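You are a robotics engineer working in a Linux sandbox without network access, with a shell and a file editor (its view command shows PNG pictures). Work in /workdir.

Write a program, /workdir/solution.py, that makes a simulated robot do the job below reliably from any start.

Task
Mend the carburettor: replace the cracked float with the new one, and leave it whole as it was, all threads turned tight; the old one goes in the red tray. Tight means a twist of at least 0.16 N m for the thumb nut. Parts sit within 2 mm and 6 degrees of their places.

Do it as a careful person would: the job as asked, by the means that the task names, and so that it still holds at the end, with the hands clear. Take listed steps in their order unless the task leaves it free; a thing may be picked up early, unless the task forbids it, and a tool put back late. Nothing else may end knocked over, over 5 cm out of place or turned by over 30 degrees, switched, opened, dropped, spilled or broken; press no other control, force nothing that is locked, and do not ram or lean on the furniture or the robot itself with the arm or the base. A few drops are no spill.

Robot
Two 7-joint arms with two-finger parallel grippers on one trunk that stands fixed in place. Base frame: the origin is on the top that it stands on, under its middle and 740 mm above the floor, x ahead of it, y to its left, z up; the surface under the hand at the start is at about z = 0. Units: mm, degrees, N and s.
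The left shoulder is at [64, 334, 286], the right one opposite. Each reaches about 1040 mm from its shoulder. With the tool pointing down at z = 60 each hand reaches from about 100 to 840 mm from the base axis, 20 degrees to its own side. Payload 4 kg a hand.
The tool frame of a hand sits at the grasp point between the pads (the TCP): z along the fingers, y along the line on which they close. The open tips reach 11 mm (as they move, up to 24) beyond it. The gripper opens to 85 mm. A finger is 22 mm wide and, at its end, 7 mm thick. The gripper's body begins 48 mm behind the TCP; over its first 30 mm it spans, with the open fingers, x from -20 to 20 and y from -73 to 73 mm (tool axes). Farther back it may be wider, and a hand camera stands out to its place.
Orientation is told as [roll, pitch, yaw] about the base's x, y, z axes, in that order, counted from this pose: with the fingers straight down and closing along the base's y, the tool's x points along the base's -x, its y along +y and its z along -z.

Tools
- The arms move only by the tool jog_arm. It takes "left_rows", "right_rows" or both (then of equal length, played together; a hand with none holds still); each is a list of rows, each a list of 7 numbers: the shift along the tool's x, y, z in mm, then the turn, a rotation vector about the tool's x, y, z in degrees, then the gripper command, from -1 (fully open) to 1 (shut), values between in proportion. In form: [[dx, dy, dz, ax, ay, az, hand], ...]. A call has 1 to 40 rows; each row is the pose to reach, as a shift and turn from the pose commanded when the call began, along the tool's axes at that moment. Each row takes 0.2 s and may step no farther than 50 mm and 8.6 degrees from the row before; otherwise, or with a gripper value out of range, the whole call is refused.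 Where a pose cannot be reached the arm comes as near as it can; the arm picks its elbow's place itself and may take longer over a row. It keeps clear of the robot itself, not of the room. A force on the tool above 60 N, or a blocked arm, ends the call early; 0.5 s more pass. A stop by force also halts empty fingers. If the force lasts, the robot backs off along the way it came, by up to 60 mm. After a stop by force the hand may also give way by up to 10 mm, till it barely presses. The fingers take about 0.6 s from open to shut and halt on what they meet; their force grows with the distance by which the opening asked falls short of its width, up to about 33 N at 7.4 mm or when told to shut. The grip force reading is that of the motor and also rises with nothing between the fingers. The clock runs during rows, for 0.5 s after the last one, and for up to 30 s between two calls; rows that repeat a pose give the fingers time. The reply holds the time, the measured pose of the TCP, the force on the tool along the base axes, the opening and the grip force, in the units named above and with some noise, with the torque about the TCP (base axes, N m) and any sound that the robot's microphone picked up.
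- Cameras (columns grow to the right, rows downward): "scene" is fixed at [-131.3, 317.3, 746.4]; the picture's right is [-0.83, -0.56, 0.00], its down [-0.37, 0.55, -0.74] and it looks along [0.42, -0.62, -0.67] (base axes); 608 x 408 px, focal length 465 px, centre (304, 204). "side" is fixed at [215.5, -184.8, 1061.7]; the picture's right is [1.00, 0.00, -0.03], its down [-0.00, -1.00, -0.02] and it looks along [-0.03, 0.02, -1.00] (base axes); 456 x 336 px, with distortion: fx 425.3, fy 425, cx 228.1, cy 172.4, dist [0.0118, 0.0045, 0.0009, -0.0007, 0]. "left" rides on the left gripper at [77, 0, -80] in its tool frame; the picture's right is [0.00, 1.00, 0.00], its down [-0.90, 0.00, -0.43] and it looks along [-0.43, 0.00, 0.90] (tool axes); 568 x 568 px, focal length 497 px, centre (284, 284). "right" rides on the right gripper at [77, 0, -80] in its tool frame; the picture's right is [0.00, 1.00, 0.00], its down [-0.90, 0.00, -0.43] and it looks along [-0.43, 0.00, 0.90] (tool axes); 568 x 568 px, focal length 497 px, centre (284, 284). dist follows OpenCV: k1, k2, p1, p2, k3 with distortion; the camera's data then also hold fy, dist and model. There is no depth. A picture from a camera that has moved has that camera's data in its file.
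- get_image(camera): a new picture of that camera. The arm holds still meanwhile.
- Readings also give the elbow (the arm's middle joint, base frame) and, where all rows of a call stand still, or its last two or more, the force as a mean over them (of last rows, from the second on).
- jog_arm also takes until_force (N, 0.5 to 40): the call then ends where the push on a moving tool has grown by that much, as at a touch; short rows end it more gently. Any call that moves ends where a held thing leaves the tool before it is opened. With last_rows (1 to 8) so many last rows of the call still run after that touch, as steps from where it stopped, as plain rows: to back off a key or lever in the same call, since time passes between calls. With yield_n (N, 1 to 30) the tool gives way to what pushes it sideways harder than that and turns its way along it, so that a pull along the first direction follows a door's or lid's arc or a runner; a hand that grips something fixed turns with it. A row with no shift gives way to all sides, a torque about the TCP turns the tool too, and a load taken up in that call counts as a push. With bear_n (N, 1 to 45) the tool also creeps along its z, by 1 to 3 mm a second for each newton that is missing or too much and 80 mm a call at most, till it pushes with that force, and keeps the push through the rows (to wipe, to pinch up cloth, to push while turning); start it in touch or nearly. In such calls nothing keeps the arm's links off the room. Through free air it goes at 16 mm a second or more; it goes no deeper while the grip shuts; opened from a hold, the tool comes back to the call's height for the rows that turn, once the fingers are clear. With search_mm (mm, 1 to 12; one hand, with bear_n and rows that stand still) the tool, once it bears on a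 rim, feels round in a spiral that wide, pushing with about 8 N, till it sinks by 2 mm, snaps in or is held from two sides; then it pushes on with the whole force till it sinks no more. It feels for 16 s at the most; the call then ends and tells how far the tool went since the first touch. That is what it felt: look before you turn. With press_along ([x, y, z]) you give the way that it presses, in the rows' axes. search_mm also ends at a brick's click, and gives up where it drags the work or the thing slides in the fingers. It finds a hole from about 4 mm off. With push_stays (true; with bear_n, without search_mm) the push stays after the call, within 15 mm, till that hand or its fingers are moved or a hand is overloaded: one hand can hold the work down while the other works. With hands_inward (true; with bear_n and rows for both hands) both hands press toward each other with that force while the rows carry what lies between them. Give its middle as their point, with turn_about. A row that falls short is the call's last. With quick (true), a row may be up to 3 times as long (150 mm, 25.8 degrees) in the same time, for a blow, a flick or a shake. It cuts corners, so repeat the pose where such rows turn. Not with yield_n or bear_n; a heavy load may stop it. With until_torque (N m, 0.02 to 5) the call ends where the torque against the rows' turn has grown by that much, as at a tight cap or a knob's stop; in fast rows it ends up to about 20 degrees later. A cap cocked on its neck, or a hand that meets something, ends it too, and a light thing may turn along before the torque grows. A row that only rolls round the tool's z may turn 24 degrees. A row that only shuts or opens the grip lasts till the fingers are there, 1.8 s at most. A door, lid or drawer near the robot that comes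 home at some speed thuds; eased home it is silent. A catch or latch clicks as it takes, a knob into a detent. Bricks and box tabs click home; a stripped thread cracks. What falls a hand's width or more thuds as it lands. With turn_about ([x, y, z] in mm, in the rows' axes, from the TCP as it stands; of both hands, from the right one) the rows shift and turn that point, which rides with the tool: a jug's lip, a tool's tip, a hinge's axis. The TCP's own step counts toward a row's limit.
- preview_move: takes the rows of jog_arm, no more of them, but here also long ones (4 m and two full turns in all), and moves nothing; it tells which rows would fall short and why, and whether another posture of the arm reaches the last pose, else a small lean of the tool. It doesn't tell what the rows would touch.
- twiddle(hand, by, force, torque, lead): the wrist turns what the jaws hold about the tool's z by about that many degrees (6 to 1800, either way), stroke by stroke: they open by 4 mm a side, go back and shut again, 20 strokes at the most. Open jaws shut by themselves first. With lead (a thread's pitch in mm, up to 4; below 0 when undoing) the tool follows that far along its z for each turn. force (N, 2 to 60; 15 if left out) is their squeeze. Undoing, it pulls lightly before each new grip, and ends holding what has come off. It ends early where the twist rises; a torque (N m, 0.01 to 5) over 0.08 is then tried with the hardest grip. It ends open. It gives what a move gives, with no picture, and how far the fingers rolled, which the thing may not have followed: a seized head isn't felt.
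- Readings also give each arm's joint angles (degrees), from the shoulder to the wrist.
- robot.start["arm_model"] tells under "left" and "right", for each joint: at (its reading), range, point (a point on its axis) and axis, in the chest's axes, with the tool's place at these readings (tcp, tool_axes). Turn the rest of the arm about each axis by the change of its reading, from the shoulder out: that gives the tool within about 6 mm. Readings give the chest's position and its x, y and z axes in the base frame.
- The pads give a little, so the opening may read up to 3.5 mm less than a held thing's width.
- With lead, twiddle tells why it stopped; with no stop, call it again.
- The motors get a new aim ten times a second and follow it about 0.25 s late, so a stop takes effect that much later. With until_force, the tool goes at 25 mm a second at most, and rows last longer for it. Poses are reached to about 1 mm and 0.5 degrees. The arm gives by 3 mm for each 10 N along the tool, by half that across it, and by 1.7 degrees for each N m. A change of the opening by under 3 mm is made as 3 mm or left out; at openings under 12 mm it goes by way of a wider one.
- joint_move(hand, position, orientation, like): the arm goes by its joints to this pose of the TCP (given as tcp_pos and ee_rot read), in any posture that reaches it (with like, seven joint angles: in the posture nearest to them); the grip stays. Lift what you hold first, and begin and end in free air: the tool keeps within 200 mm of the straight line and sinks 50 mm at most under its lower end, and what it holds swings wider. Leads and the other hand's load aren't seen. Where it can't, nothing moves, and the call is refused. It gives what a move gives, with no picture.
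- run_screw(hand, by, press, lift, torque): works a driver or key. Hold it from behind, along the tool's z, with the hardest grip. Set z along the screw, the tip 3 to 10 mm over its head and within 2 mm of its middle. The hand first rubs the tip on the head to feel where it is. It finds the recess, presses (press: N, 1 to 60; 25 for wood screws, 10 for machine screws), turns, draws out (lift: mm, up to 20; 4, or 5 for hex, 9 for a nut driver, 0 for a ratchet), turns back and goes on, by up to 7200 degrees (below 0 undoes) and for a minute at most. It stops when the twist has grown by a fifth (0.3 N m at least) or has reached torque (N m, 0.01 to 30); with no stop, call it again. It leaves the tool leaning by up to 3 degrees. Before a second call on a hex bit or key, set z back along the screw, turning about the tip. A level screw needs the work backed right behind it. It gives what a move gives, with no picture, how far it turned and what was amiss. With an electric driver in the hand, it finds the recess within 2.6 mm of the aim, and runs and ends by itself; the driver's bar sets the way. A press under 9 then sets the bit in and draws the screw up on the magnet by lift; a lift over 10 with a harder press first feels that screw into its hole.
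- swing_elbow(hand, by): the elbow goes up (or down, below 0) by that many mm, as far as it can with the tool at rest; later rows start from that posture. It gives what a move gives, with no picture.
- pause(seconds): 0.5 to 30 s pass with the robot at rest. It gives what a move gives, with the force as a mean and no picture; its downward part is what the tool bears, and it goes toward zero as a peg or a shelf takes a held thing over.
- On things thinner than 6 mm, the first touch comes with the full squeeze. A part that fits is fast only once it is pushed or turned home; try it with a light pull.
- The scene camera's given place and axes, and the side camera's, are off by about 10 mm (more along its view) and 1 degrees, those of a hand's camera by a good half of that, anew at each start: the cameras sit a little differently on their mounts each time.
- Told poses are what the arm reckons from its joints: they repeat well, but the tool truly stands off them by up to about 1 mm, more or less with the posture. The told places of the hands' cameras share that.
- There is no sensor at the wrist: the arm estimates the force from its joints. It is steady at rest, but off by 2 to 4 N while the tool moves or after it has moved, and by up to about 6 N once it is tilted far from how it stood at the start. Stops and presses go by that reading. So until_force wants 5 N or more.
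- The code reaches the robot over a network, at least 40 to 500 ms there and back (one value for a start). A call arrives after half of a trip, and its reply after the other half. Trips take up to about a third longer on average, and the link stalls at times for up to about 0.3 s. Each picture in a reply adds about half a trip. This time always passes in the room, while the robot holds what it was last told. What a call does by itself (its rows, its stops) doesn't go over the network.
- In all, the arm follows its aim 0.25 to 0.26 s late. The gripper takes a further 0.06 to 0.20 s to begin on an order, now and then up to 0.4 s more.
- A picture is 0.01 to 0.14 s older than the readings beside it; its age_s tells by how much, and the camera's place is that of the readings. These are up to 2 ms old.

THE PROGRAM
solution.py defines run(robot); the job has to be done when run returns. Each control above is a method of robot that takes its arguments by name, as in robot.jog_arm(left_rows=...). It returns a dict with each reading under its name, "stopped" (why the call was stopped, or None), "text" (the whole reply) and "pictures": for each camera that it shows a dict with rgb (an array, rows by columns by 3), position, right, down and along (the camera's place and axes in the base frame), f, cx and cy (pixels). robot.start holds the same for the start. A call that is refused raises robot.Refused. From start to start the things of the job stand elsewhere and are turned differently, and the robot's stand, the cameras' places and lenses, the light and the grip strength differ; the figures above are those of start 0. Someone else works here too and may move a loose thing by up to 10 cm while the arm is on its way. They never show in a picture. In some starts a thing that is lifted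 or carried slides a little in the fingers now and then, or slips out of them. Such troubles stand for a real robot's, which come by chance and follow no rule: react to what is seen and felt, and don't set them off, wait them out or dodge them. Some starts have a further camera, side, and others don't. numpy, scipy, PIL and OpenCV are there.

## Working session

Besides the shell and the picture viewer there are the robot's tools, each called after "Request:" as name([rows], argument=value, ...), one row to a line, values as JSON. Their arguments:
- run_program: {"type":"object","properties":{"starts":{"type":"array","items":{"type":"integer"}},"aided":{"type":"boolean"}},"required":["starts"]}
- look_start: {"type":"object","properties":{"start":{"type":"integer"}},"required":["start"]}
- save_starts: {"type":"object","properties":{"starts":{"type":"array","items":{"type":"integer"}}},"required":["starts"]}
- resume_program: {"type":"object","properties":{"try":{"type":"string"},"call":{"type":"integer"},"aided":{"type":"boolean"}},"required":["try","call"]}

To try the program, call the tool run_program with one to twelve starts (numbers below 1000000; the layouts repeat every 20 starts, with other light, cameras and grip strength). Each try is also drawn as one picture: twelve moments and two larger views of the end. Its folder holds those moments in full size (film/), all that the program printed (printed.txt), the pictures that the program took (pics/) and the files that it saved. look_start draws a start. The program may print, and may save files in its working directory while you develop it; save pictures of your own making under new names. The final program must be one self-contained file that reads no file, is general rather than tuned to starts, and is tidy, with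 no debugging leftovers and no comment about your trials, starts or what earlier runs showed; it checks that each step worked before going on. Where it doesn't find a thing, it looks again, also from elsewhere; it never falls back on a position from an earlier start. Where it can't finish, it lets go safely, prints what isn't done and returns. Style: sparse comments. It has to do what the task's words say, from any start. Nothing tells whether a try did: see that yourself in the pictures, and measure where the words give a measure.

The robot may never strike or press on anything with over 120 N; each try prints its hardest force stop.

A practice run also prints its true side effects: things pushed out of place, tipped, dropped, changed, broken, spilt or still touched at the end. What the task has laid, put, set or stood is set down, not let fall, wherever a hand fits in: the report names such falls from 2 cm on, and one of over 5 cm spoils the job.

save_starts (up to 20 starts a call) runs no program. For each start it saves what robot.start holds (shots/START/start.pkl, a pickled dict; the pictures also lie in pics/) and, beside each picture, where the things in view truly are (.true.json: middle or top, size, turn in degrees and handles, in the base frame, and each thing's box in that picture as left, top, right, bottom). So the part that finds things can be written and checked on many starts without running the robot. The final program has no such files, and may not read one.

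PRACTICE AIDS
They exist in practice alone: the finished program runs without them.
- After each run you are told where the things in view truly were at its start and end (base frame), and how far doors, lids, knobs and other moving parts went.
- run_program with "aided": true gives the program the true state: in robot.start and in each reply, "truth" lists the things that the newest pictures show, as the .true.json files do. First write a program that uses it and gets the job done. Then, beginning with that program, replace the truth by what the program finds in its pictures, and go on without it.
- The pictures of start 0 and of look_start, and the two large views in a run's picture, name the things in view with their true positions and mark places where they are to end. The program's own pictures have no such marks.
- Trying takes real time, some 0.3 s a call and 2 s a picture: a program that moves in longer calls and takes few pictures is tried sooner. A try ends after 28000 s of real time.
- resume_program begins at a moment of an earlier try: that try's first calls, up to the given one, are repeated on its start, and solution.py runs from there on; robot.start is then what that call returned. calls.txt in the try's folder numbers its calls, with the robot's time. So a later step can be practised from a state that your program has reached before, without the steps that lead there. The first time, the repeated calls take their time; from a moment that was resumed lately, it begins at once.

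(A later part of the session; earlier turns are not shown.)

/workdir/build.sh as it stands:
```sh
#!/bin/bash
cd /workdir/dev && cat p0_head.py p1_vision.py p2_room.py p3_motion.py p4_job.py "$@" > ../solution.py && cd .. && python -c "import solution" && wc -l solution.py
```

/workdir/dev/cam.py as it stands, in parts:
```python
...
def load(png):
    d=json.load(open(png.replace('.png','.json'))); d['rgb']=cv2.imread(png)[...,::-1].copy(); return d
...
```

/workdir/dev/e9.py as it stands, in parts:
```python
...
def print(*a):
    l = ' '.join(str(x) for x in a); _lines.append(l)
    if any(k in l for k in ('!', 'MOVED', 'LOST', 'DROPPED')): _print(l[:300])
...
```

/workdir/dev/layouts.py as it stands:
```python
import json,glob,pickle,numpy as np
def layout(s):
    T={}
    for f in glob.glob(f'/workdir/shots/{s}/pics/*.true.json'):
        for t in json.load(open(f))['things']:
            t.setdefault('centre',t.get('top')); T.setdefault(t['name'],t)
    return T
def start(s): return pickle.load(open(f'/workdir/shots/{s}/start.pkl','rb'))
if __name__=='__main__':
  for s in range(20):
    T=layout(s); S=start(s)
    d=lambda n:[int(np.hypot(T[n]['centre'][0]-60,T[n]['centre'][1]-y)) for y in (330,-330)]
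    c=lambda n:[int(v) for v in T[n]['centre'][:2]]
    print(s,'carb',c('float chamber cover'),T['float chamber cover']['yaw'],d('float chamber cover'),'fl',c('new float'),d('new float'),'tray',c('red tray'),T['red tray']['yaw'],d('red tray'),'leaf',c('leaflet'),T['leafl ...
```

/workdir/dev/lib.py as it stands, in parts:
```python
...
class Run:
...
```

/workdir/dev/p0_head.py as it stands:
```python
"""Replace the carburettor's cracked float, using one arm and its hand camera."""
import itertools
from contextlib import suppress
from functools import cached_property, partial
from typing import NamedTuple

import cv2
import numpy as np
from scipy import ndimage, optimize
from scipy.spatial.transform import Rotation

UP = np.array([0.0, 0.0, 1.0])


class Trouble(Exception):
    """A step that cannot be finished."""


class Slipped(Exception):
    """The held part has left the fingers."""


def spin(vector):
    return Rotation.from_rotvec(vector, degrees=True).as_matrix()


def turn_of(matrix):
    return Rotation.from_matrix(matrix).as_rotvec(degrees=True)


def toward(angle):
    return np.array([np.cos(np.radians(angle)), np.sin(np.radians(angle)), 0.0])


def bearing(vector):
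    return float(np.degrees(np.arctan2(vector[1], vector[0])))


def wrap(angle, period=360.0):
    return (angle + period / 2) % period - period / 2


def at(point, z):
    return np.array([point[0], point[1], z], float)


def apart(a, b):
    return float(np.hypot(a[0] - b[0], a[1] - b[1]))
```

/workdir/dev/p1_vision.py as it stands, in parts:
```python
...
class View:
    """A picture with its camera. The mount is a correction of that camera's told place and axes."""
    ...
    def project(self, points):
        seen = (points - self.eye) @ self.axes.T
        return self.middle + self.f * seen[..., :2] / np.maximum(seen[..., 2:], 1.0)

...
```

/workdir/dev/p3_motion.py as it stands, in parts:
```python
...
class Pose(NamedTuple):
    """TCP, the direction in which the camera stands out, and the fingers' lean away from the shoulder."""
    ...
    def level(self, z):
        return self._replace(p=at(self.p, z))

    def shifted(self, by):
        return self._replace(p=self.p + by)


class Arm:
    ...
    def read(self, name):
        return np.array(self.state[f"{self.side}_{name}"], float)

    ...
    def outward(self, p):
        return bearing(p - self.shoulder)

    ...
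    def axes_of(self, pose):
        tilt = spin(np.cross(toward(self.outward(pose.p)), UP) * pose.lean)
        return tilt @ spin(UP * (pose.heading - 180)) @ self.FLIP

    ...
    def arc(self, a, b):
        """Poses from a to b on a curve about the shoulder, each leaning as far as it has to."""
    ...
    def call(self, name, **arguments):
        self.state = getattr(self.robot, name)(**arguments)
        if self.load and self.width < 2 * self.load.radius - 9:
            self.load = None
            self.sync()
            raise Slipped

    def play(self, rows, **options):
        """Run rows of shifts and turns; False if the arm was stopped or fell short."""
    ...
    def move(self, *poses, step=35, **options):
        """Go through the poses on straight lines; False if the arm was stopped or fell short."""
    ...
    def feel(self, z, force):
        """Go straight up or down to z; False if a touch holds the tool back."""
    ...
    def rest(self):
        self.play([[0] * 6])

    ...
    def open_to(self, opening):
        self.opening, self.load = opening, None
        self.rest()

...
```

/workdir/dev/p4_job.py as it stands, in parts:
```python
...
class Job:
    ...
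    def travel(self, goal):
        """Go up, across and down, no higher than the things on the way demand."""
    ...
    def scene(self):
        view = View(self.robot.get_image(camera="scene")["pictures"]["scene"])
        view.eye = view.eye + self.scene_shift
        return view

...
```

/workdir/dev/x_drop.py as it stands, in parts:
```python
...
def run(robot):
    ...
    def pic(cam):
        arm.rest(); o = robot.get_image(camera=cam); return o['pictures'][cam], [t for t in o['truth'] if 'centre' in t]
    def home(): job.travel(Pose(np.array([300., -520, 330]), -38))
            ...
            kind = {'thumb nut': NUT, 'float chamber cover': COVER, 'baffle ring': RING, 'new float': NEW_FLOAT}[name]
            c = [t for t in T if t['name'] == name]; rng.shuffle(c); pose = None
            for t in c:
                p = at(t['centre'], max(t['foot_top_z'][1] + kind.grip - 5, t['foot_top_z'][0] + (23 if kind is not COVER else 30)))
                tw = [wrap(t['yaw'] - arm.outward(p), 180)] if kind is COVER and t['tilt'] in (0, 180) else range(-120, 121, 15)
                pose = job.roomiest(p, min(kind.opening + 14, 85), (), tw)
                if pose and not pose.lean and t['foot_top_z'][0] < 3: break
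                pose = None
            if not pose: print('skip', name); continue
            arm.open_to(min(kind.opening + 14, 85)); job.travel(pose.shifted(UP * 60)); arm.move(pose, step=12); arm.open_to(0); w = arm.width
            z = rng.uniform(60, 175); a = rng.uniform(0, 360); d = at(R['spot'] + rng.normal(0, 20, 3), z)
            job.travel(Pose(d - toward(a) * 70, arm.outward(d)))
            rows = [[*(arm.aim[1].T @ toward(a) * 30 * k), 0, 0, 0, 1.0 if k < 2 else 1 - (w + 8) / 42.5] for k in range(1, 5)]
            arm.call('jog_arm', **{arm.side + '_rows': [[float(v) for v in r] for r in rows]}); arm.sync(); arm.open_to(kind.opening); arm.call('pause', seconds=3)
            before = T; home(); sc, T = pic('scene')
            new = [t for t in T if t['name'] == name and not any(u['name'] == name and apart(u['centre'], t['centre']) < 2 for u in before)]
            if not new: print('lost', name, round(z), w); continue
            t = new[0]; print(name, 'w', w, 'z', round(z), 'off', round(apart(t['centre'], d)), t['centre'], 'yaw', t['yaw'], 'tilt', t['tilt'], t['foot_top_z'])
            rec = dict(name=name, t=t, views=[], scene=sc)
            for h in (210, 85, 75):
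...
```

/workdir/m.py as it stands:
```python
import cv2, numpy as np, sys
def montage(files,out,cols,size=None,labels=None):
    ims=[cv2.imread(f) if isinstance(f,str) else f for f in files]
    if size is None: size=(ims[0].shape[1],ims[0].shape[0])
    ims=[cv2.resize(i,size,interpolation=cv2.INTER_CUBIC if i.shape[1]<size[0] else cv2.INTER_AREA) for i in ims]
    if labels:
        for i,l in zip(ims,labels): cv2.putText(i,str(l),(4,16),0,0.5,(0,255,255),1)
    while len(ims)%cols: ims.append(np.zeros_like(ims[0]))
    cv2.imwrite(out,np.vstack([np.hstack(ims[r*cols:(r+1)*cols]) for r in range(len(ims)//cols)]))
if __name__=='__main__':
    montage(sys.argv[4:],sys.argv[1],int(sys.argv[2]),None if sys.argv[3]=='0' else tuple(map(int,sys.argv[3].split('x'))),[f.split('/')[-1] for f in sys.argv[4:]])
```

Request:
resume_program(try="runs/015_start4", call=252, aided=true)

```text
start 4: the program ran to its end; ended at 529 s after 54 calls; force stops 0; side effects: none; picture: runs/016_start4/film.png
truly, at the start (base frame, mm): new float middle [469.0, -89.0, 9.0], turned 24.0 degrees; float chamber cover middle [550.0, 20.0, 104.0], turned 0.0 degrees; thumb nut middle [512.0, 20.0, 127.0], turned 0.0 degrees; thumb nut middle [588.0, 20.0, 127.0], turned 0.0 degrees; red tray top [725.0, -98.0, 4.0], turned 6.0 degrees; leaflet middle [495.0, 299.0, 133.0], turned -9.0 degrees; red tray middle [725.0, -98.0, 14.0], turned 6.0 degrees
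truly, at the end (base frame, mm): 
thumb nut w 22.7 z 169 off 2 [306.0, -61.0, 7.0] yaw -9.0 tilt 0 [0.0, 14.0]
float chamber cover w 55.7 z 95 off 40 [366.0, -105.0, 20.0] yaw 43.0 tilt 0 [0.0, 40.0]
lost thumb nut 92 22.4
skip baffle ring
skip thumb nut
skip new float
skip thumb nut
skip float chamber cover
skip thumb nut
skip baffle ring
skip thumb nut
skip new float
skip thumb nut
skip float chamber cover
skip thumb nut
skip baffle ring
skip thumb nut
skip new float
skip thumb nut
skip float chamber cover
skip thumb nut
skip baffle ring
skip thumb nut
skip new float
skip thumb nut
skip float chamber cover
skip thumb nut
skip baffle ring
skip thumb nut
skip new float
skip thumb nut
skip float chamber cover
skip thumb nut
skip baffle ring
skip thumb nut
skip new float
```

```bash
cd /workdir && ls runs/016_start4/pics | grep png; python m.py /tmp/a.png 3 500x340 $(ls runs/016_start4/pics/*scene.png | head -6)
```

```text
291_right.png
294_scene.png
306_scene.png
309_right.png
312_right.png
315_right.png
327_scene.png
330_right.png
333_right.png
336_right.png
348_scene.png
```

View /tmp/a.png

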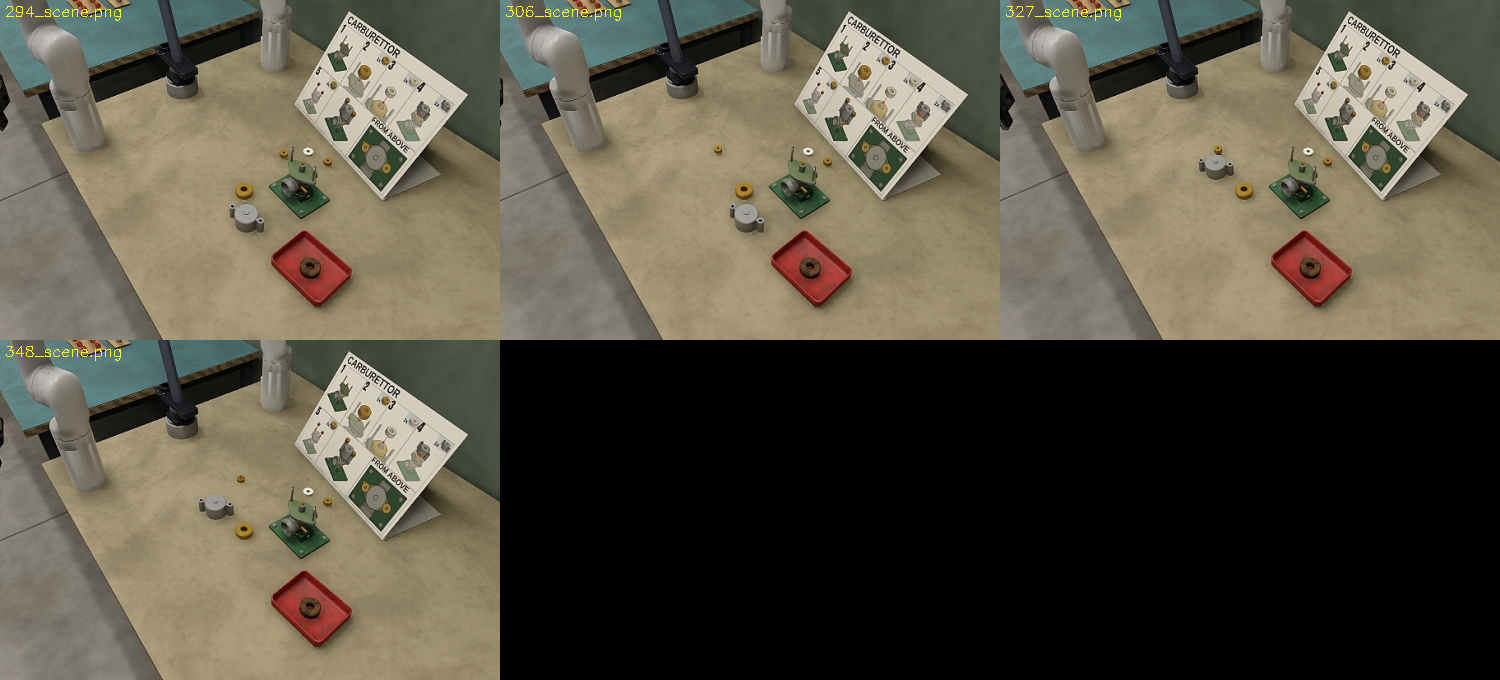

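```bash
cd /workdir && python - <<'E'
exec(open('dev/lib.py').read())
for run in ('015_start10','015_start4'):
    r=Run('runs/'+run)
    print([(e['n'],len(e['out'].get('truth') or [])) for e in r.D['log'] if e['call']=='get_image'][-45:])
D=pickle.load(open('runs/016_start4/drops.pkl','rb'))
for rec in D['recs']: print([[t['name'] for t in T] for _,T in rec['views']])
E
tail -12 runs/016_start4/calls.txt
```

```text
[(285, 9), (294, 9), (297, 9), (301, 9), (306, 9), (312, 9), (317, 9), (321, 9), (326, 9), (336, 9), (341, 9), (345, 9), (352, 9), (359, 9), (364, 9), (368, 9), (377, 9), (389, 9), (400, 9), (407, 9), (414, 9), (421, 9), (428, 9), (435, 9), (442, 9), (449, 9), (456, 9), (463, 9), (470, 9), (477, 9), (480, 9), (484, 9), (489, 9), (501, 9), (509, 9), (512, 9), (516, 9), (524, 0), (527, 0), (531, 0), (536, 9), (544, 9), (547, 9), (551, 9), (558, 9)]
[(308, 9), (313, 9), (317, 9), (326, 9), (336, 9), (341, 9), (345, 9), (352, 9), (362, 9), (367, 9), (371, 9), (379, 9), (392, 9), (399, 9), (406, 9), (413, 9), (420, 9), (427, 9), (434, 9), (441, 9), (448, 9), (455, 9), (462, 9), (469, 9), (472, 9), (476, 9), (485, 9), (496, 9), (503, 9), (510, 9), (517, 9), (524, 9), (531, 9), (538, 9), (545, 9), (552, 9), (559, 9), (566, 9), (573, 9), (576, 9), (580, 9), (586, 9), (589, 9), (593, 9), (602, 9)]
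[['new float', 'baffle ring', 'float chamber cover', 'thumb nut', 'thumb nut', 'cracked float', 'leaflet'], ['new float', 'baffle ring', 'float chamber cover', 'thumb nut', 'thumb nut', 'cracked float', 'leaflet', 'red tray'], ['new float', 'baffle ring', 'float chamber cover', 'thumb nut', 'thumb nut', 'cracked float', 'leaflet', 'red tray']]
[['new float', 'baffle ring', 'float chamber cover', 'thumb nut', 'thumb nut', 'cracked float', 'leaflet', 'red tray'], ['new float', 'baffle ring', 'float chamber cover', 'thumb nut', 'thumb nut', 'cracked float', 'red tray', 'leaflet'], ['new float', 'baffle ring', 'float chamber cover', 'thumb nut', 'thumb nut', 'cracked float', 'red tray', 'leaflet']]
295 507.4 s get_image
296 508.6 s jog_arm
297 510.6 s jog_arm
298 512.2 s jog_arm
299 513.4 s jog_arm
300 515.4 s jog_arm
301 516.8 s jog_arm
302 517.5 s jog_arm
303 521.1 s pause
304 528.3 s jog_arm
305 529.1 s jog_arm
306 529.2 s get_image
```

```bash
cd /workdir && python - <<'E'
s=open('dev/x_drop.py').read()
s=s.replace("""        arm.rest(); o = robot.get_image(camera=cam); return""","""        for k in range(4):
            arm.rest(); o = robot.get_image(camera=cam)
            if o['truth']: break
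            print('no truth', k); arm.move(arm.pose.shifted(UP * 5)); arm.call('pause', seconds=10)
        return""")
s=s.replace("if not pose: print('skip', name); continue","if not pose: continue")
s=s.replace("job.travel(Pose(d - toward(a) * 70, arm.outward(d)))","job.travel(Pose(d - toward(a) * 70, arm.outward(d), rng.uniform(-12, 12)))")
open('dev/x_drop.py','w').write(s)
E
./build.sh x_drop.py
```

```text
1096 solution.py
```

Request:
resume_program(try="runs/015_start4", call=252, aided=true)

```text
start 4: the program ran to its end; ended at 873 s after 210 calls; force stops 0; side effects: none; picture: runs/017_start4/film.png
truly, at the start (base frame, mm): new float middle [469.0, -89.0, 9.0], turned 24.0 degrees; float chamber cover middle [550.0, 20.0, 104.0], turned 0.0 degrees; thumb nut middle [512.0, 20.0, 127.0], turned 0.0 degrees; thumb nut middle [588.0, 20.0, 127.0], turned 0.0 degrees; red tray top [725.0, -98.0, 4.0], turned 6.0 degrees; leaflet middle [495.0, 299.0, 133.0], turned -9.0 degrees; red tray middle [725.0, -98.0, 14.0], turned 6.0 degrees
truly, at the end (base frame, mm): 
thumb nut w 22.7 z 169 off 123 [388.0, 28.0, 7.0] yaw -24.0 tilt 0 [0.0, 14.0]
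float chamber cover w 55.7 z 112 off 36 [347.0, -123.0, 20.0] yaw 15.0 tilt 0 [0.0, 40.0]
thumb nut w 22.7 z 172 off 54 [426.0, -96.0, 7.0] yaw -74.0 tilt 180 [0.0, 14.0]
baffle ring w 26.9 z 90 off 23 [308.0, -66.0, 5.0] yaw 42.0 tilt 0 [0.0, 9.0]
thumb nut w 22.4 z 161 off 91 [235.0, -60.0, 7.0] yaw -44.0 tilt 0 [0.0, 14.0]
new float w 43.5 z 163 off 157 [374.0, 79.0, 9.0] yaw -106.0 tilt 0 [0.0, 18.0]
thumb nut w 22.4 z 155 off 49 [376.0, -53.0, 7.0] yaw 94.0 tilt 0 [0.0, 14.0]
float chamber cover w 55.7 z 135 off 76 [380.0, -151.0, 20.0] yaw 48.0 tilt 180 [0.0, 40.0]
thumb nut w 22.4 z 75 off 45 [358.0, -86.0, 7.0] yaw -111.0 tilt 180 [0.0, 14.0]
no truth 0
no truth 1
no truth 2
no truth 3
lost baffle ring 96 26.9
```

```bash
cd /workdir && ls runs | tail -3 && python - <<'E'
exec(open('dev/lib.py').read())
D=pickle.load(open('runs/017_start4/drops.pkl','rb')); cal=D['cal']; ims=[]
for rec in D['recs']:
    t=rec['t']
    if t['tilt']==0: continue
    for p,T in rec['views']:
        v=View(p,cal['mount'],cal['table']); c=v.project(np.array(t['centre'])); d=np.linalg.norm(v.eye-t['centre'])
        half=t['size'][0]*0.75*497/d; k=200/half
        ims.append(cv2.warpAffine(np.asarray(p['rgb'])[...,::-1].copy(),np.array([[k,0,200-k*c[0]],[0,k,200-k*c[1]]]),(400,400),flags=cv2.INTER_CUBIC))
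f=sorted(glob.glob('runs/017_start4/pics/*scene.png'),key=lambda f:int(os.path.basename(f).split('_')[0]))
ims+=[cv2.resize(cv2.imread(x)[40:340,120:420],(400,400)) for x in f[-5:-2]]
while len(ims)%3: ims.append(ims[0]*0)
cv2.imwrite('/tmp/a.png',np.vstack([np.hstack(ims[i:i+3]) for i in range(0,len(ims),3)]))
E
```

```text
015_start9
016_start4
017_start4
```

View /tmp/a.png

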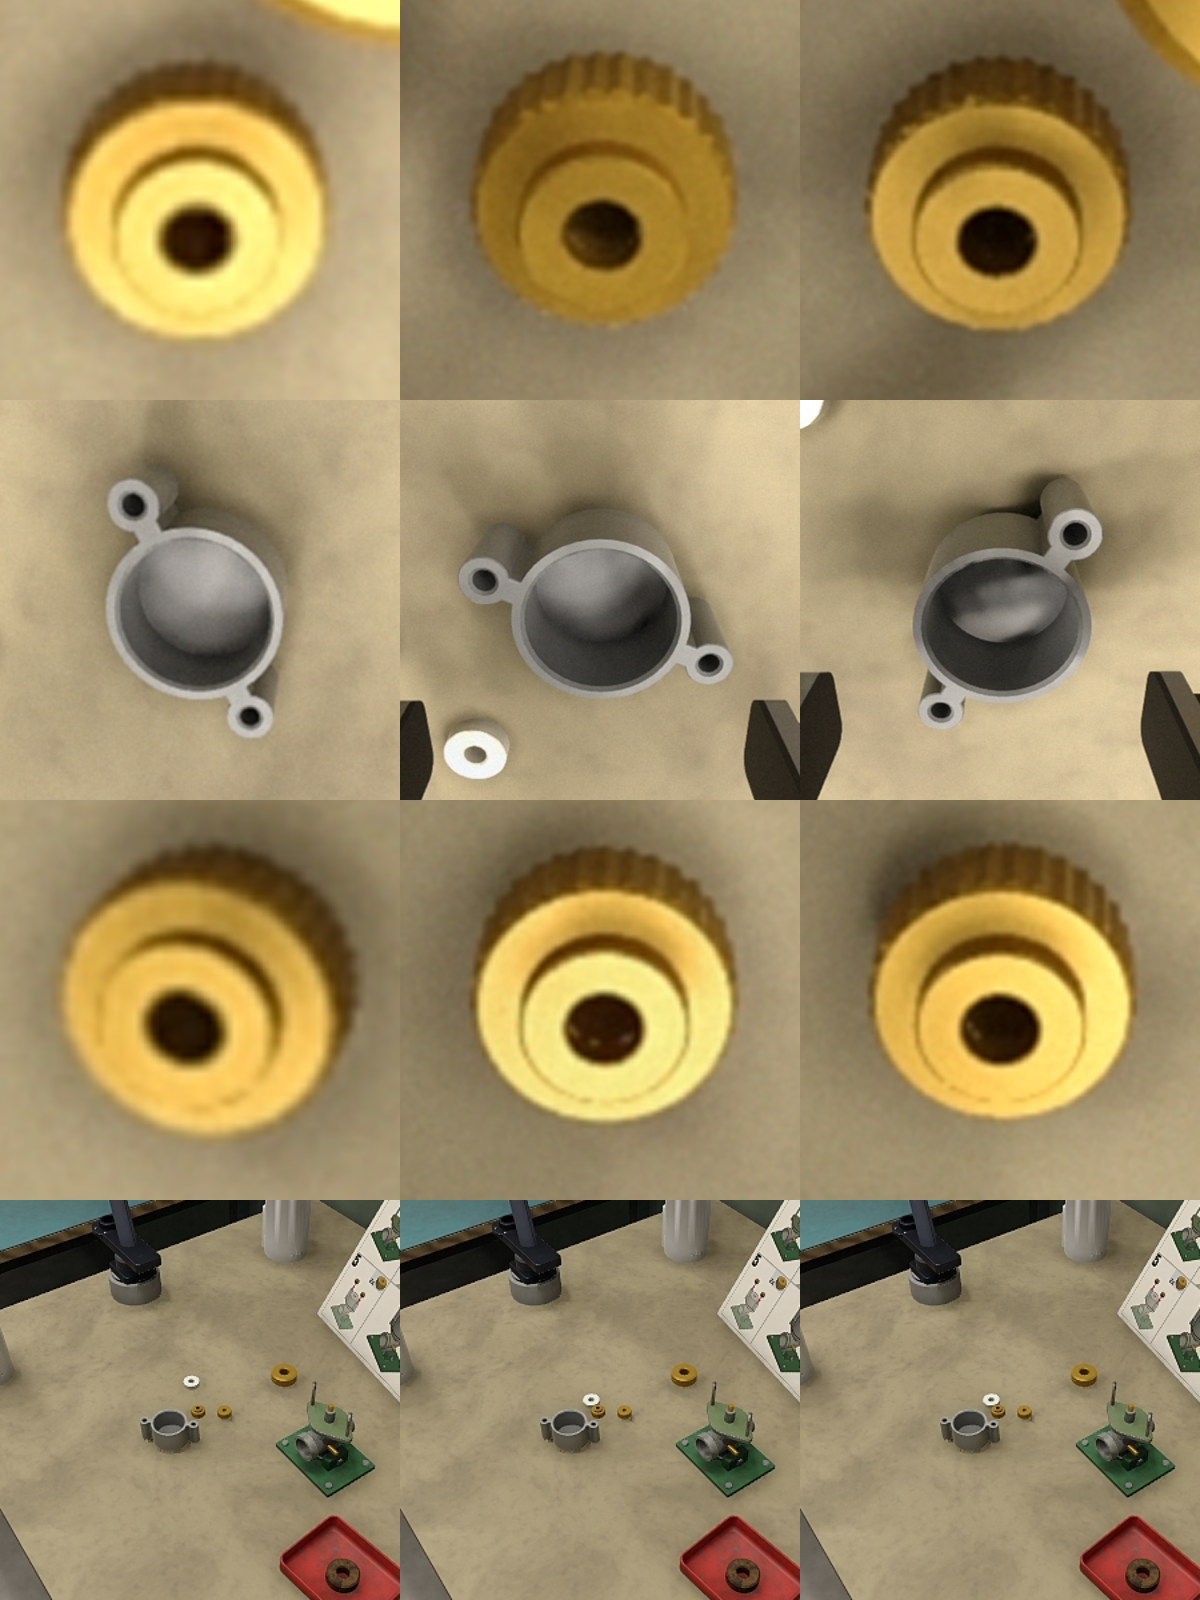

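```bash
cd /workdir && python - <<'E'
exec(open('dev/lib.py').read())
r=Run('runs/015_start3')
m=r.D['start']['arm_model']['right']
for k in m: print(k,np.array(m[k]).tolist())
last=None
for e in r.D['log']:
    o=e['out']
    if e['call']=='jog_arm' and 20<e['n']<135:
        E=np.array(o['right_elbow'])
        if last is None or np.linalg.norm(E-last)>15: print(e['n'],len(e['kw'].get('right_rows',[])),np.round(o['right_tcp_pos']),np.round(E),np.round(o['right_joint angles']),'LEANT' if 'leant' in o['text'] else '')
        last=E
E
```

```text
at [24.64, 14.53, 57.25, 88.19, -12.22, 83.87, -146.97]
range [[-175.0, 175.0], [-126.0, 126.0], [-175.0, 175.0], [2.0, 145.0], [-175.0, 175.0], [-117.0, 117.0], [-175.0, 175.0]]
point [[60.0, -330.0, -128.3], [62.2, -334.9, 0.0], [112.9, -318.7, 203.7], [164.1, -291.4, 406.0], [341.1, -399.1, 382.7], [429.5, -456.5, 371.6], [429.8, -456.5, 204.2]]
axis [[0.0, 0.0, 1.0], [-0.4169, 0.9089, 0.0], [-0.228, -0.1046, -0.968], [0.5144, 0.8312, -0.2109], [-0.8335, 0.5425, 0.1051], [0.5455, 0.8381, -0.0005], [-0.0012, 0.0013, 1.0]]
slides [False, False, False, False, False, False, False]
tcp [429.9, -456.7, 62.1]
tool_axes [[-1.0, 0.0005, -0.0012], [0.0005, 1.0, -0.0013], [0.0012, -0.0013, -1.0]]
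22 1 [ 270. -101.  205.] [  82. -272.  702.] [ 75.   8.  31. 120.  -5.  53. -93.] 
24 27 [270. -72. 205.] [ 106. -266.  699.] [ 58.  11.   9. 115.  -2.  54.  53.] 
25 11 [270. -62. 192.] [ 121. -258.  696.] [ 53.  13.   2. 116.  -1.  52. 106.] 
29 12 [269. -62. 146.] [ 141. -233.  687.] [ 52.  18.   1. 120.  -1.  43. 106.] 
33 9 [270. -61. 147.] [-31.  11. 515.] [107.  56. 100. 121. -56.  80. -39.] 
35 9 [270. -62. 147.] [ 234. -294.  667.] [ 14.  26. -50. 119.  27.  47.  77.] 
39 9 [270. -61. 147.] [-31.  11. 515.] [107.  56. 100. 121. -56.  80. -39.] 
41 9 [270. -62. 147.] [ 235. -294.  667.] [ 14.  26. -50. 118.  27.  47.  77.] 
45 9 [270. -61. 148.] [-31.  11. 516.] [107.  56. 100. 121. -56.  80. -39.] 
47 9 [271. -63. 148.] [ 233. -295.  668.] [ 14.  26. -50. 119.  27.  47.  78.] 
51 9 [270. -61. 149.] [-32.  10. 516.] [107.  56. 100. 121. -56.  80. -39.] 
53 9 [270. -62. 149.] [ 233. -294.  668.] [ 14.  25. -50. 118.  27.  48.  77.] 
57 9 [270. -60. 150.] [-32.   9. 518.] [107.  56. 100. 121. -56.  80. -39.] 
59 9 [270. -62. 149.] [ 232. -294.  668.] [ 14.  25. -50. 118.  27.  48.  77.] 
63 9 [270. -61. 150.] [-32.   8. 519.] [107.  56. 100. 121. -56.  80. -39.] 
65 9 [270. -62. 150.] [ 233. -295.  668.] [ 14.  25. -50. 118.  27.  48.  77.] 
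69 9 [270. -61. 151.] [-33.   7. 520.] [107.  55. 100. 121. -56.  80. -39.] 
71 9 [271. -63. 151.] [ 231. -296.  669.] [ 14.  25. -50. 118.  27.  48.  78.] 
75 9 [270. -61. 151.] [-31.   7. 521.] [107.  55. 100. 121. -55.  80. -40.] 
77 9 [270. -62. 151.] [ 233. -296.  668.] [ 14.  25. -50. 118.  27.  48.  77.] 
81 9 [270. -61. 151.] [-32.   6. 522.] [107.  55. 100. 121. -55.  80. -40.] 
83 9 [270. -62. 152.] [ 232. -295.  668.] [ 14.  25. -50. 118.  26.  48.  78.] 
88 9 [270. -61. 151.] [-31.   6. 522.] [107.  55. 100. 121. -55.  80. -40.] LEANT
90 9 [271. -63. 152.] [ 231. -297.  669.] [ 14.  25. -50. 118.  26.  48.  78.] 
95 9 [270. -62. 152.] [-31.   7. 522.] [107.  55. 100. 121. -55.  80. -40.] 
97 9 [270. -62. 153.] [ 230. -296.  669.] [ 14.  25. -50. 118.  26.  48.  78.] 
100 23 [215.  16.  72.] [ 210. -161.  641.] [ 50.  33. -22. 117.  21.  34. -20.] 
101 13 [215.  16.  26.] [ 220. -125.  616.] [ 53.  38. -17. 119.  25.  26. -23.] 
104 2 [215.  15.  72.] [ 209. -162.  642.] [ 50.  33. -22. 117.  21.  34. -20.] 
107 21 [ 269. -138.  192.] [ 127. -335.  701.] [  2.  10. -46. 123.   9.  50.  95.] 
111 12 [ 270. -138.  146.] [ 174. -323.  691.] [  7.  16. -42. 128.  16.  41.  87.] 
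115 9 [ 270. -137.  147.] [  3. -63. 607.] [105.  40.  94. 130. -46.  62. -46.] 
117 9 [ 270. -138.  147.] [ 200. -346.  682.] [ -3.  20. -56. 128.  25.  43.  78.] 
121 9 [ 269. -137.  147.] [  2. -64. 607.] [105.  39.  94. 131. -46.  62. -46.] 
123 9 [ 271. -138.  147.] [ 199. -346.  683.] [ -3.  20. -56. 128.  25.  43.  78.] 
127 9 [ 270. -137.  148.] [  3. -65. 608.] [105.  39.  95. 130. -46.  62. -46.] 
129 9 [ 270. -139.  148.] [ 198. -346.  683.] [ -3.  20. -56. 128.  25.  44.  78.] 
133 9 [ 270. -137.  148.] [  3. -67. 609.] [105.  39.  94. 130. -45.  62. -47.] 
```

```bash
cd /workdir && python m.py /tmp/a.png 2 800x540 runs/015_start3/film/0[1-4]*
```

```text
(no output)
```

View /tmp/a.png

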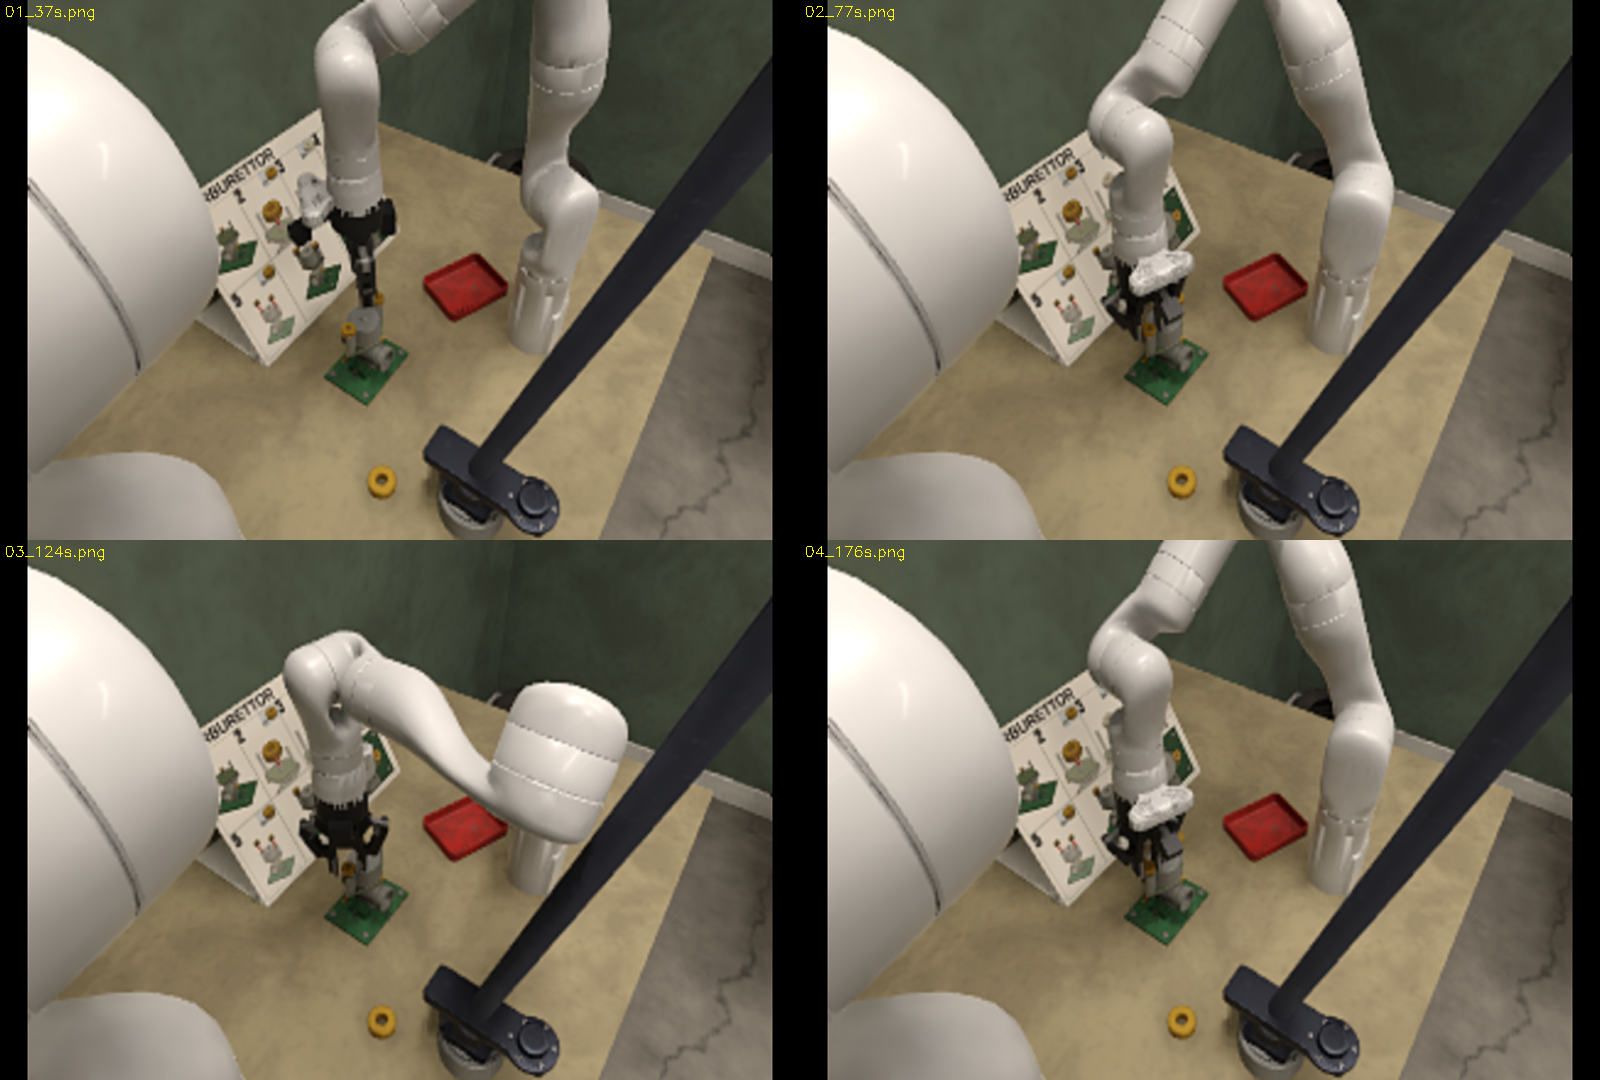

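```bash
cd /workdir && cat > dev/x_kin.py <<'E'


def run(robot):
    np.set_printoptions(precision=0, suppress=True)
    job = Job(robot); job.arm = arm = job.arms[1]; idle = job.arms[0]
    idle.move(Pose(np.array([330., 360, 430]), 5))
    p = np.array([270., -130, 200]); arm.move(arm.pose.level(330)); job.travel(Pose(p + UP * 100, arm.outward(p) + 105)); job.travel(Pose(p, arm.outward(p) + 105))
    for per in (23.5, 17.5, 14, 11.7, 8.4):
        n = int(round(210 / per)); out = []
        for a in (210, -210, 210, -210):
            t = arm.state['t']; arm.play(np.linspace(0, [0, 0, 0, 0, 0, a], n + 1)[1:]); arm.pose = arm.pose._replace(heading=arm.pose.heading - a)
            out.append(f"{arm.read('elbow')} j7 {arm.read('joint angles')[6]:.0f}")
        print(per, 'dt', round(arm.state['t'] - t, 1), *out[2:])
    arm.open_to(23)
    def pitched(p, h, th): return spin(UP * (h - 180)) @ arm.FLIP @ spin([0, th, 0])
    for tw in (0, 45, 90, -90, 135, 170):
        line = []
        for d in (330, 400, 470, 540, 610):
            q = at(arm.shoulder + toward(-5) * d, 28); ok = ''
            for th in (55, -33):
                P, A = arm.aim; up = q + UP * 150
                pose = Pose(up, -5 + tw); rows = []
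                arm_path = arm.arc(arm.pose, pose)
                seq = [(x.p, arm.axes_of(x)) for x in arm_path][-12:] + [(up, pitched(q, -5 + tw, th * k / 4)) for k in range(1, 5)] + [(up - UP * 50 * k, pitched(q, -5 + tw, th)) for k in (1, 2, 3)]
                o = robot.preview_move(right_rows=[[float(v) for v in (*A.T @ (a - P), *turn_of(A.T @ R), 0.46)] for a, R in seq])
                if not line and not ok and tw == 0: print(o['text'][:300], list(o))
                ok += 'n' if 'short' in o['text'] and 'no row' not in o['text'].lower() else 'Y'
            line.append(f'{d}:{ok}')
        print('twist', tw, *line)
        if tw == 0: job.travel(Pose(at(arm.shoulder + toward(-5) * 470, 200), -5))
        job.travel(Pose(at(arm.shoulder + toward(-5) * 470, 200), -5 + {0: 45, 45: 90, 90: -90, -90: 135, 135: 170, 170: 0}[tw]))
    for d, leans in ((440, (-20, -30, -35, -40, -45)), (600, (40, 50, 55, 60, 65, 70))):
        q = at(arm.shoulder + toward(-5) * d, 110)
        for lean in leans:
            arm.move(Pose(q, -5, lean)); arm.move(Pose(at(q, 50), -5, lean)); arm.feel(5, 6)
            print('lean', lean, 'touch z', arm.p[2], 'F', arm.read('wrist_force'), 'T', arm.state['right_wrist_torque'], 'J', arm.read('joint angles'), arm.state['text'].count('reach'), 'leant' in arm.state['text'])
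            arm.move(arm.pose.level(110))
E
./build.sh x_kin.py; python dev/layouts.py | cut -c1-135
```

```text
1085 solution.py
0 carb [320, -150] -90.0 [545, 316] fl [249, 70] [321, 442] tray [216, -403] -123.0 [749, 172] leaf [526, -123] -92.0 L [456, -52, 368]
1 carb [320, -150] -90.0 [545, 316] fl [221, 7] [360, 373] tray [402, -443] -82.0 [845, 360] leaf [650, -196] -74.0 L [460, -1, 393] R 
2 carb [320, -100] -90.0 [502, 347] fl [321, 87] [356, 491] tray [298, -289] -124.0 [663, 241] leaf [590, -203] -84.0 L [538, 83, 307] 
3 carb [270, -100] -90.0 [478, 311] fl [126, 51] [286, 386] tray [214, -349] -113.0 [696, 155] leaf [511, -204] -90.0 L [459, 23, 405] 
4 carb [550, 20] 0.0 [579, 602] fl [469, -89] [585, 474] tray [725, -98] 6.0 [790, 704] leaf [495, 299] -9.0 L [439, 138, 342] R [423, 
5 carb [320, -200] -90.0 [590, 290] fl [406, -89] [543, 421] tray [230, -383] -107.0 [732, 178] leaf [584, -317] -96.0 L [540, -66, 303
6 carb [262, -21] -45.0 [404, 369] fl [172, 201] [170, 542] tray [311, -193] -72.0 [580, 285] leaf [505, 194] -26.0 L [436, 147, 340] R
7 carb [270, -50] -90.0 [434, 350] fl [138, 60] [281, 397] tray [211, -281] -112.0 [629, 158] leaf [530, -60] -84.0 L [457, 51, 403] R 
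8 carb [320, -150] -90.0 [545, 316] fl [236, 63] [319, 430] tray [294, -399] -115.0 [765, 243] leaf [623, -108] -110.0 L [541, -44, 280
9 carb [450, 20] 0.0 [498, 524] fl [466, -89] [583, 472] tray [753, 56] -37.0 [745, 793] leaf [386, 252] 15.0 L [349, 141, 405] R [351,
10 carb [320, -150] -90.0 [545, 316] fl [188, -110] [458, 254] tray [291, -430] -114.0 [794, 251] leaf [610, -99] -77.0 L [457, -46, 40
11 carb [550, -20] -180.0 [602, 579] fl [715, 145] [680, 809] tray [300, -113] 161.0 [503, 323] leaf [647, -285] -175.0 L [357, 120, 37
12 carb [320, -100] -90.0 [502, 347] fl [236, -34] [404, 344] tray [326, -327] -97.0 [708, 266] leaf [574, -198] -74.0 L [459, -30, 390
13 carb [450, 20] 0.0 [498, 524] fl [601, 18] [624, 643] tray [738, -78] 16.0 [791, 723] leaf [395, 334] -4.0 L [436, 148, 328] R [432,
14 carb [500, 30] 180.0 [532, 568] fl [774, -14] [792, 780] tray [347, -54] -157.0 [479, 398] leaf [462, -303] 173.0 L [351, 134, 394] 
15 carb [270, -150] -90.0 [523, 276] fl [327, 95] [355, 501] tray [364, -368] -79.0 [761, 306] leaf [567, -157] -93.0 L [543, -16, 279]
16 carb [270, -50] -90.0 [434, 350] fl [251, 92] [305, 463] tray [252, -328] -63.0 [685, 192] leaf [579, -113] -75.0 L [538, 81, 335] R
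17 carb [270, -100] -90.0 [478, 311] fl [253, 32] [355, 410] tray [246, -250] -99.0 [609, 202] leaf [582, -55] -87.0 L [460, -13, 373] 
18 carb [370, -150] -90.0 [571, 358] fl [416, 7] [480, 490] tray [346, -368] -101.0 [754, 288] leaf [674, -108] -71.0 L [542, -39, 304]
19 carb [550, 20] 0.0 [579, 602] fl [378, -20] [472, 444] tray [702, -48] -2.0 [745, 701] leaf [452, 224] -14.0 L [356, 123, 401] R [35
```

```bash
cd /workdir && sed -i 's/toward(-5)/toward(8)/g; s/-5 + /8 + /g; s/, -5, lean/, 8, lean/g; s/200), -5))/200), 8))/' dev/x_kin.py && grep -n -- "-5" dev/x_kin.py; ./build.sh x_kin.py
```

```text
1085 solution.py
```

Request:
run_program(starts=[19])

```text
start 19: the program ran to its end; ended at 241 s after 151 calls; force stops 0; side effects: none; picture: runs/018_start19/film.png
truly, at the start (base frame, mm): new float middle [378.0, -20.0, 9.0], turned 159.0 degrees; float chamber cover middle [550.0, 20.0, 104.0], turned 0.0 degrees; thumb nut middle [512.0, 20.0, 127.0], turned 0.0 degrees; thumb nut middle [588.0, 20.0, 127.0], turned 0.0 degrees; red tray top [702.0, -48.0, 4.0], turned -2.0 degrees; leaflet middle [452.0, 224.0, 133.0], turned -14.0 degrees
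truly, at the end (base frame, mm): new float middle [378.0, -20.0, 9.0], turned 159.0 degrees; float chamber cover middle [550.0, 20.0, 104.0], turned 0.0 degrees; thumb nut middle [512.0, 20.0, 127.0], turned 0.0 degrees; thumb nut middle [588.0, 20.0, 127.0], turned 0.0 degrees; red tray top [702.0, -48.0, 4.0], turned -2.0 degrees; red tray middle [702.0, -48.0, 14.0], turned -2.0 degrees; leaflet middle [452.0, 224.0, 133.0], turned -14.0 degrees
23.5 dt 3.7 [ -21. -101.  629.] j7 -55 [  95. -304.  704.] j7 105
17.5 dt 3.7 [-21. -95. 625.] j7 -54 [  96. -307.  704.] j7 105
14 dt 3.9 [  -3. -156.  664.] j7 -66 [ 107. -318.  704.] j7 101
11.7 dt 4.4 [  99. -307.  704.] j7 -106 [ 110. -321.  704.] j7 100
8.4 dt 5.8 [  98. -307.  704.] j7 -105 [ 111. -320.  703.] j7 100
right hand would fall short: row 15, 16, 17, 18, 19 (row 15: joint 4 at its end (1 is at the shoulder); short by 0.0 mm and 15.0 degrees; no clear posture reaches the last pose from here) ['stopped', 'text', 'right hand would fall short', 'pictures']
twist 0 330:nY 400:nY 470:nY 540:YY 610:Yn
twist 45 330:YY 400:YY 470:YY 540:YY 610:Yn
twist 90 330:YY 400:YY 470:YY 540:YY 610:YY
twist -90 330:YY 400:YY 470:YY 540:YY 610:YY
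twist 135 330:YY 400:YY 470:YY 540:nY 610:nY
twist 170 330:Yn 400:YY 470:nY 540:nY 610:nY
lean -20 touch z 26.4 F [-0. -2. -0.] T [0.18, -0.02, 0.15] J [13. 52. 10. 85. -8. 63.  7.] 0 False
lean -30 touch z 26.5 F [-1. -2.  0.] T [0.05, 0.13, -0.02] J [12. 59.  9. 73. -7. 78.  6.] 0 False
lean -35 touch z 26.0 F [-1. -1.  0.] T [0.21, 0.04, 0.26] J [12. 63.  8. 67. -6. 86.  5.] 0 False
lean -40 touch z 25.4 F [-1. -1. -1.] T [-0.15, 0.12, 0.16] J [11. 67.  8. 60. -6. 94.  4.] 0 False
lean -45 touch z 24.8 F [-1. -3. -1.] T [0.08, 0.17, 0.08] J [ 11.  71.   7.  53.  -5. 101.   4.] 0 False
lean 40 touch z 25.4 F [ 2. -2. -0.] T [0.09, 0.13, 0.37] J [  5.  49.  -4. 116.  -5. -25.   7.] 0 False
lean 50 touch z 23.8 F [ 0. -2. -0.] T [0.1, 0.14, 0.27] J [  4.  54.  -5. 122.  -3. -46.   6.] 0 False
lean 55 touch z 22.7 F [ 1. -3.  1.] T [0.19, -0.01, 0.53] J [  4.  57.  -5. 124.  -2. -56.   5.] 0 False
lean 60 touch z 21.6 F [ 2. -3. -0.] T [0.02, -0.04, 0.46] J [  4.  62.  -5. 126.  -1. -67.   4.] 0 False
lean 65 touch z 20.3 F [ 1. -4.  1.] T [0.3, 0.12, 0.71] J [  4.  66.  -4. 126.   0. -77.   4.] 0 False
lean 70 touch z 20.5 F [-0. -4.  0.] T [0.17, 0.01, 0.62] J [  5.  70.  -4. 126.   1. -85.   4.] 0 False
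```

```bash
cd /workdir && python - <<'E'
exec(open('dev/lib.py').read())
from layouts import layout
from scipy.spatial import ConvexHull
ims=[]
for s in (0,1,2,3,4,5,6,7,9,10,11,13):
    r=Run(f'runs/015_start{s}'); T=layout(s); im=np.full((400,400,3),255,np.uint8)
    px=lambda p:(int(200-p[1]/4),int(330-p[0]/4))
    for b in r.cal['bare']: cv2.circle(im,px(b),2,(120,190,200),-1)
    H=ConvexHull(r.cal['bare'][:,:2]); cv2.polylines(im,[np.array([px(r.cal['bare'][v]) for v in H.vertices])],True,(0,0,0))
    for n,c,rad in (('float chamber cover',(0,140,0),14),('new float',(0,160,255),6),('red tray',(0,0,255),16)): cv2.circle(im,px(T[n]['centre']),rad,c,2)
    f,y,_=r.cal['leaflet']; cv2.polylines(im,[np.array([px(f+toward(y+90)*u-toward(y)*v) for u,v in((-210,0),(210,0),(210,193),(-210,193))])],True,(255,0,0))
    cv2.circle(im,px(T['leaflet']['centre']),3,(255,0,255),-1)
    for y in (330,-330,0): cv2.circle(im,px((60*(y!=0),y)),12,(90,90,90),2)
    cv2.putText(im,f"{s} {r.cal['side']}",(5,20),0,.6,(0,0,0)); ims.append(im)
cv2.imwrite('/tmp/a.png',np.vstack([np.hstack(ims[i:i+4]) for i in range(0,12,4)]))
E
```

```text
(no output)
```

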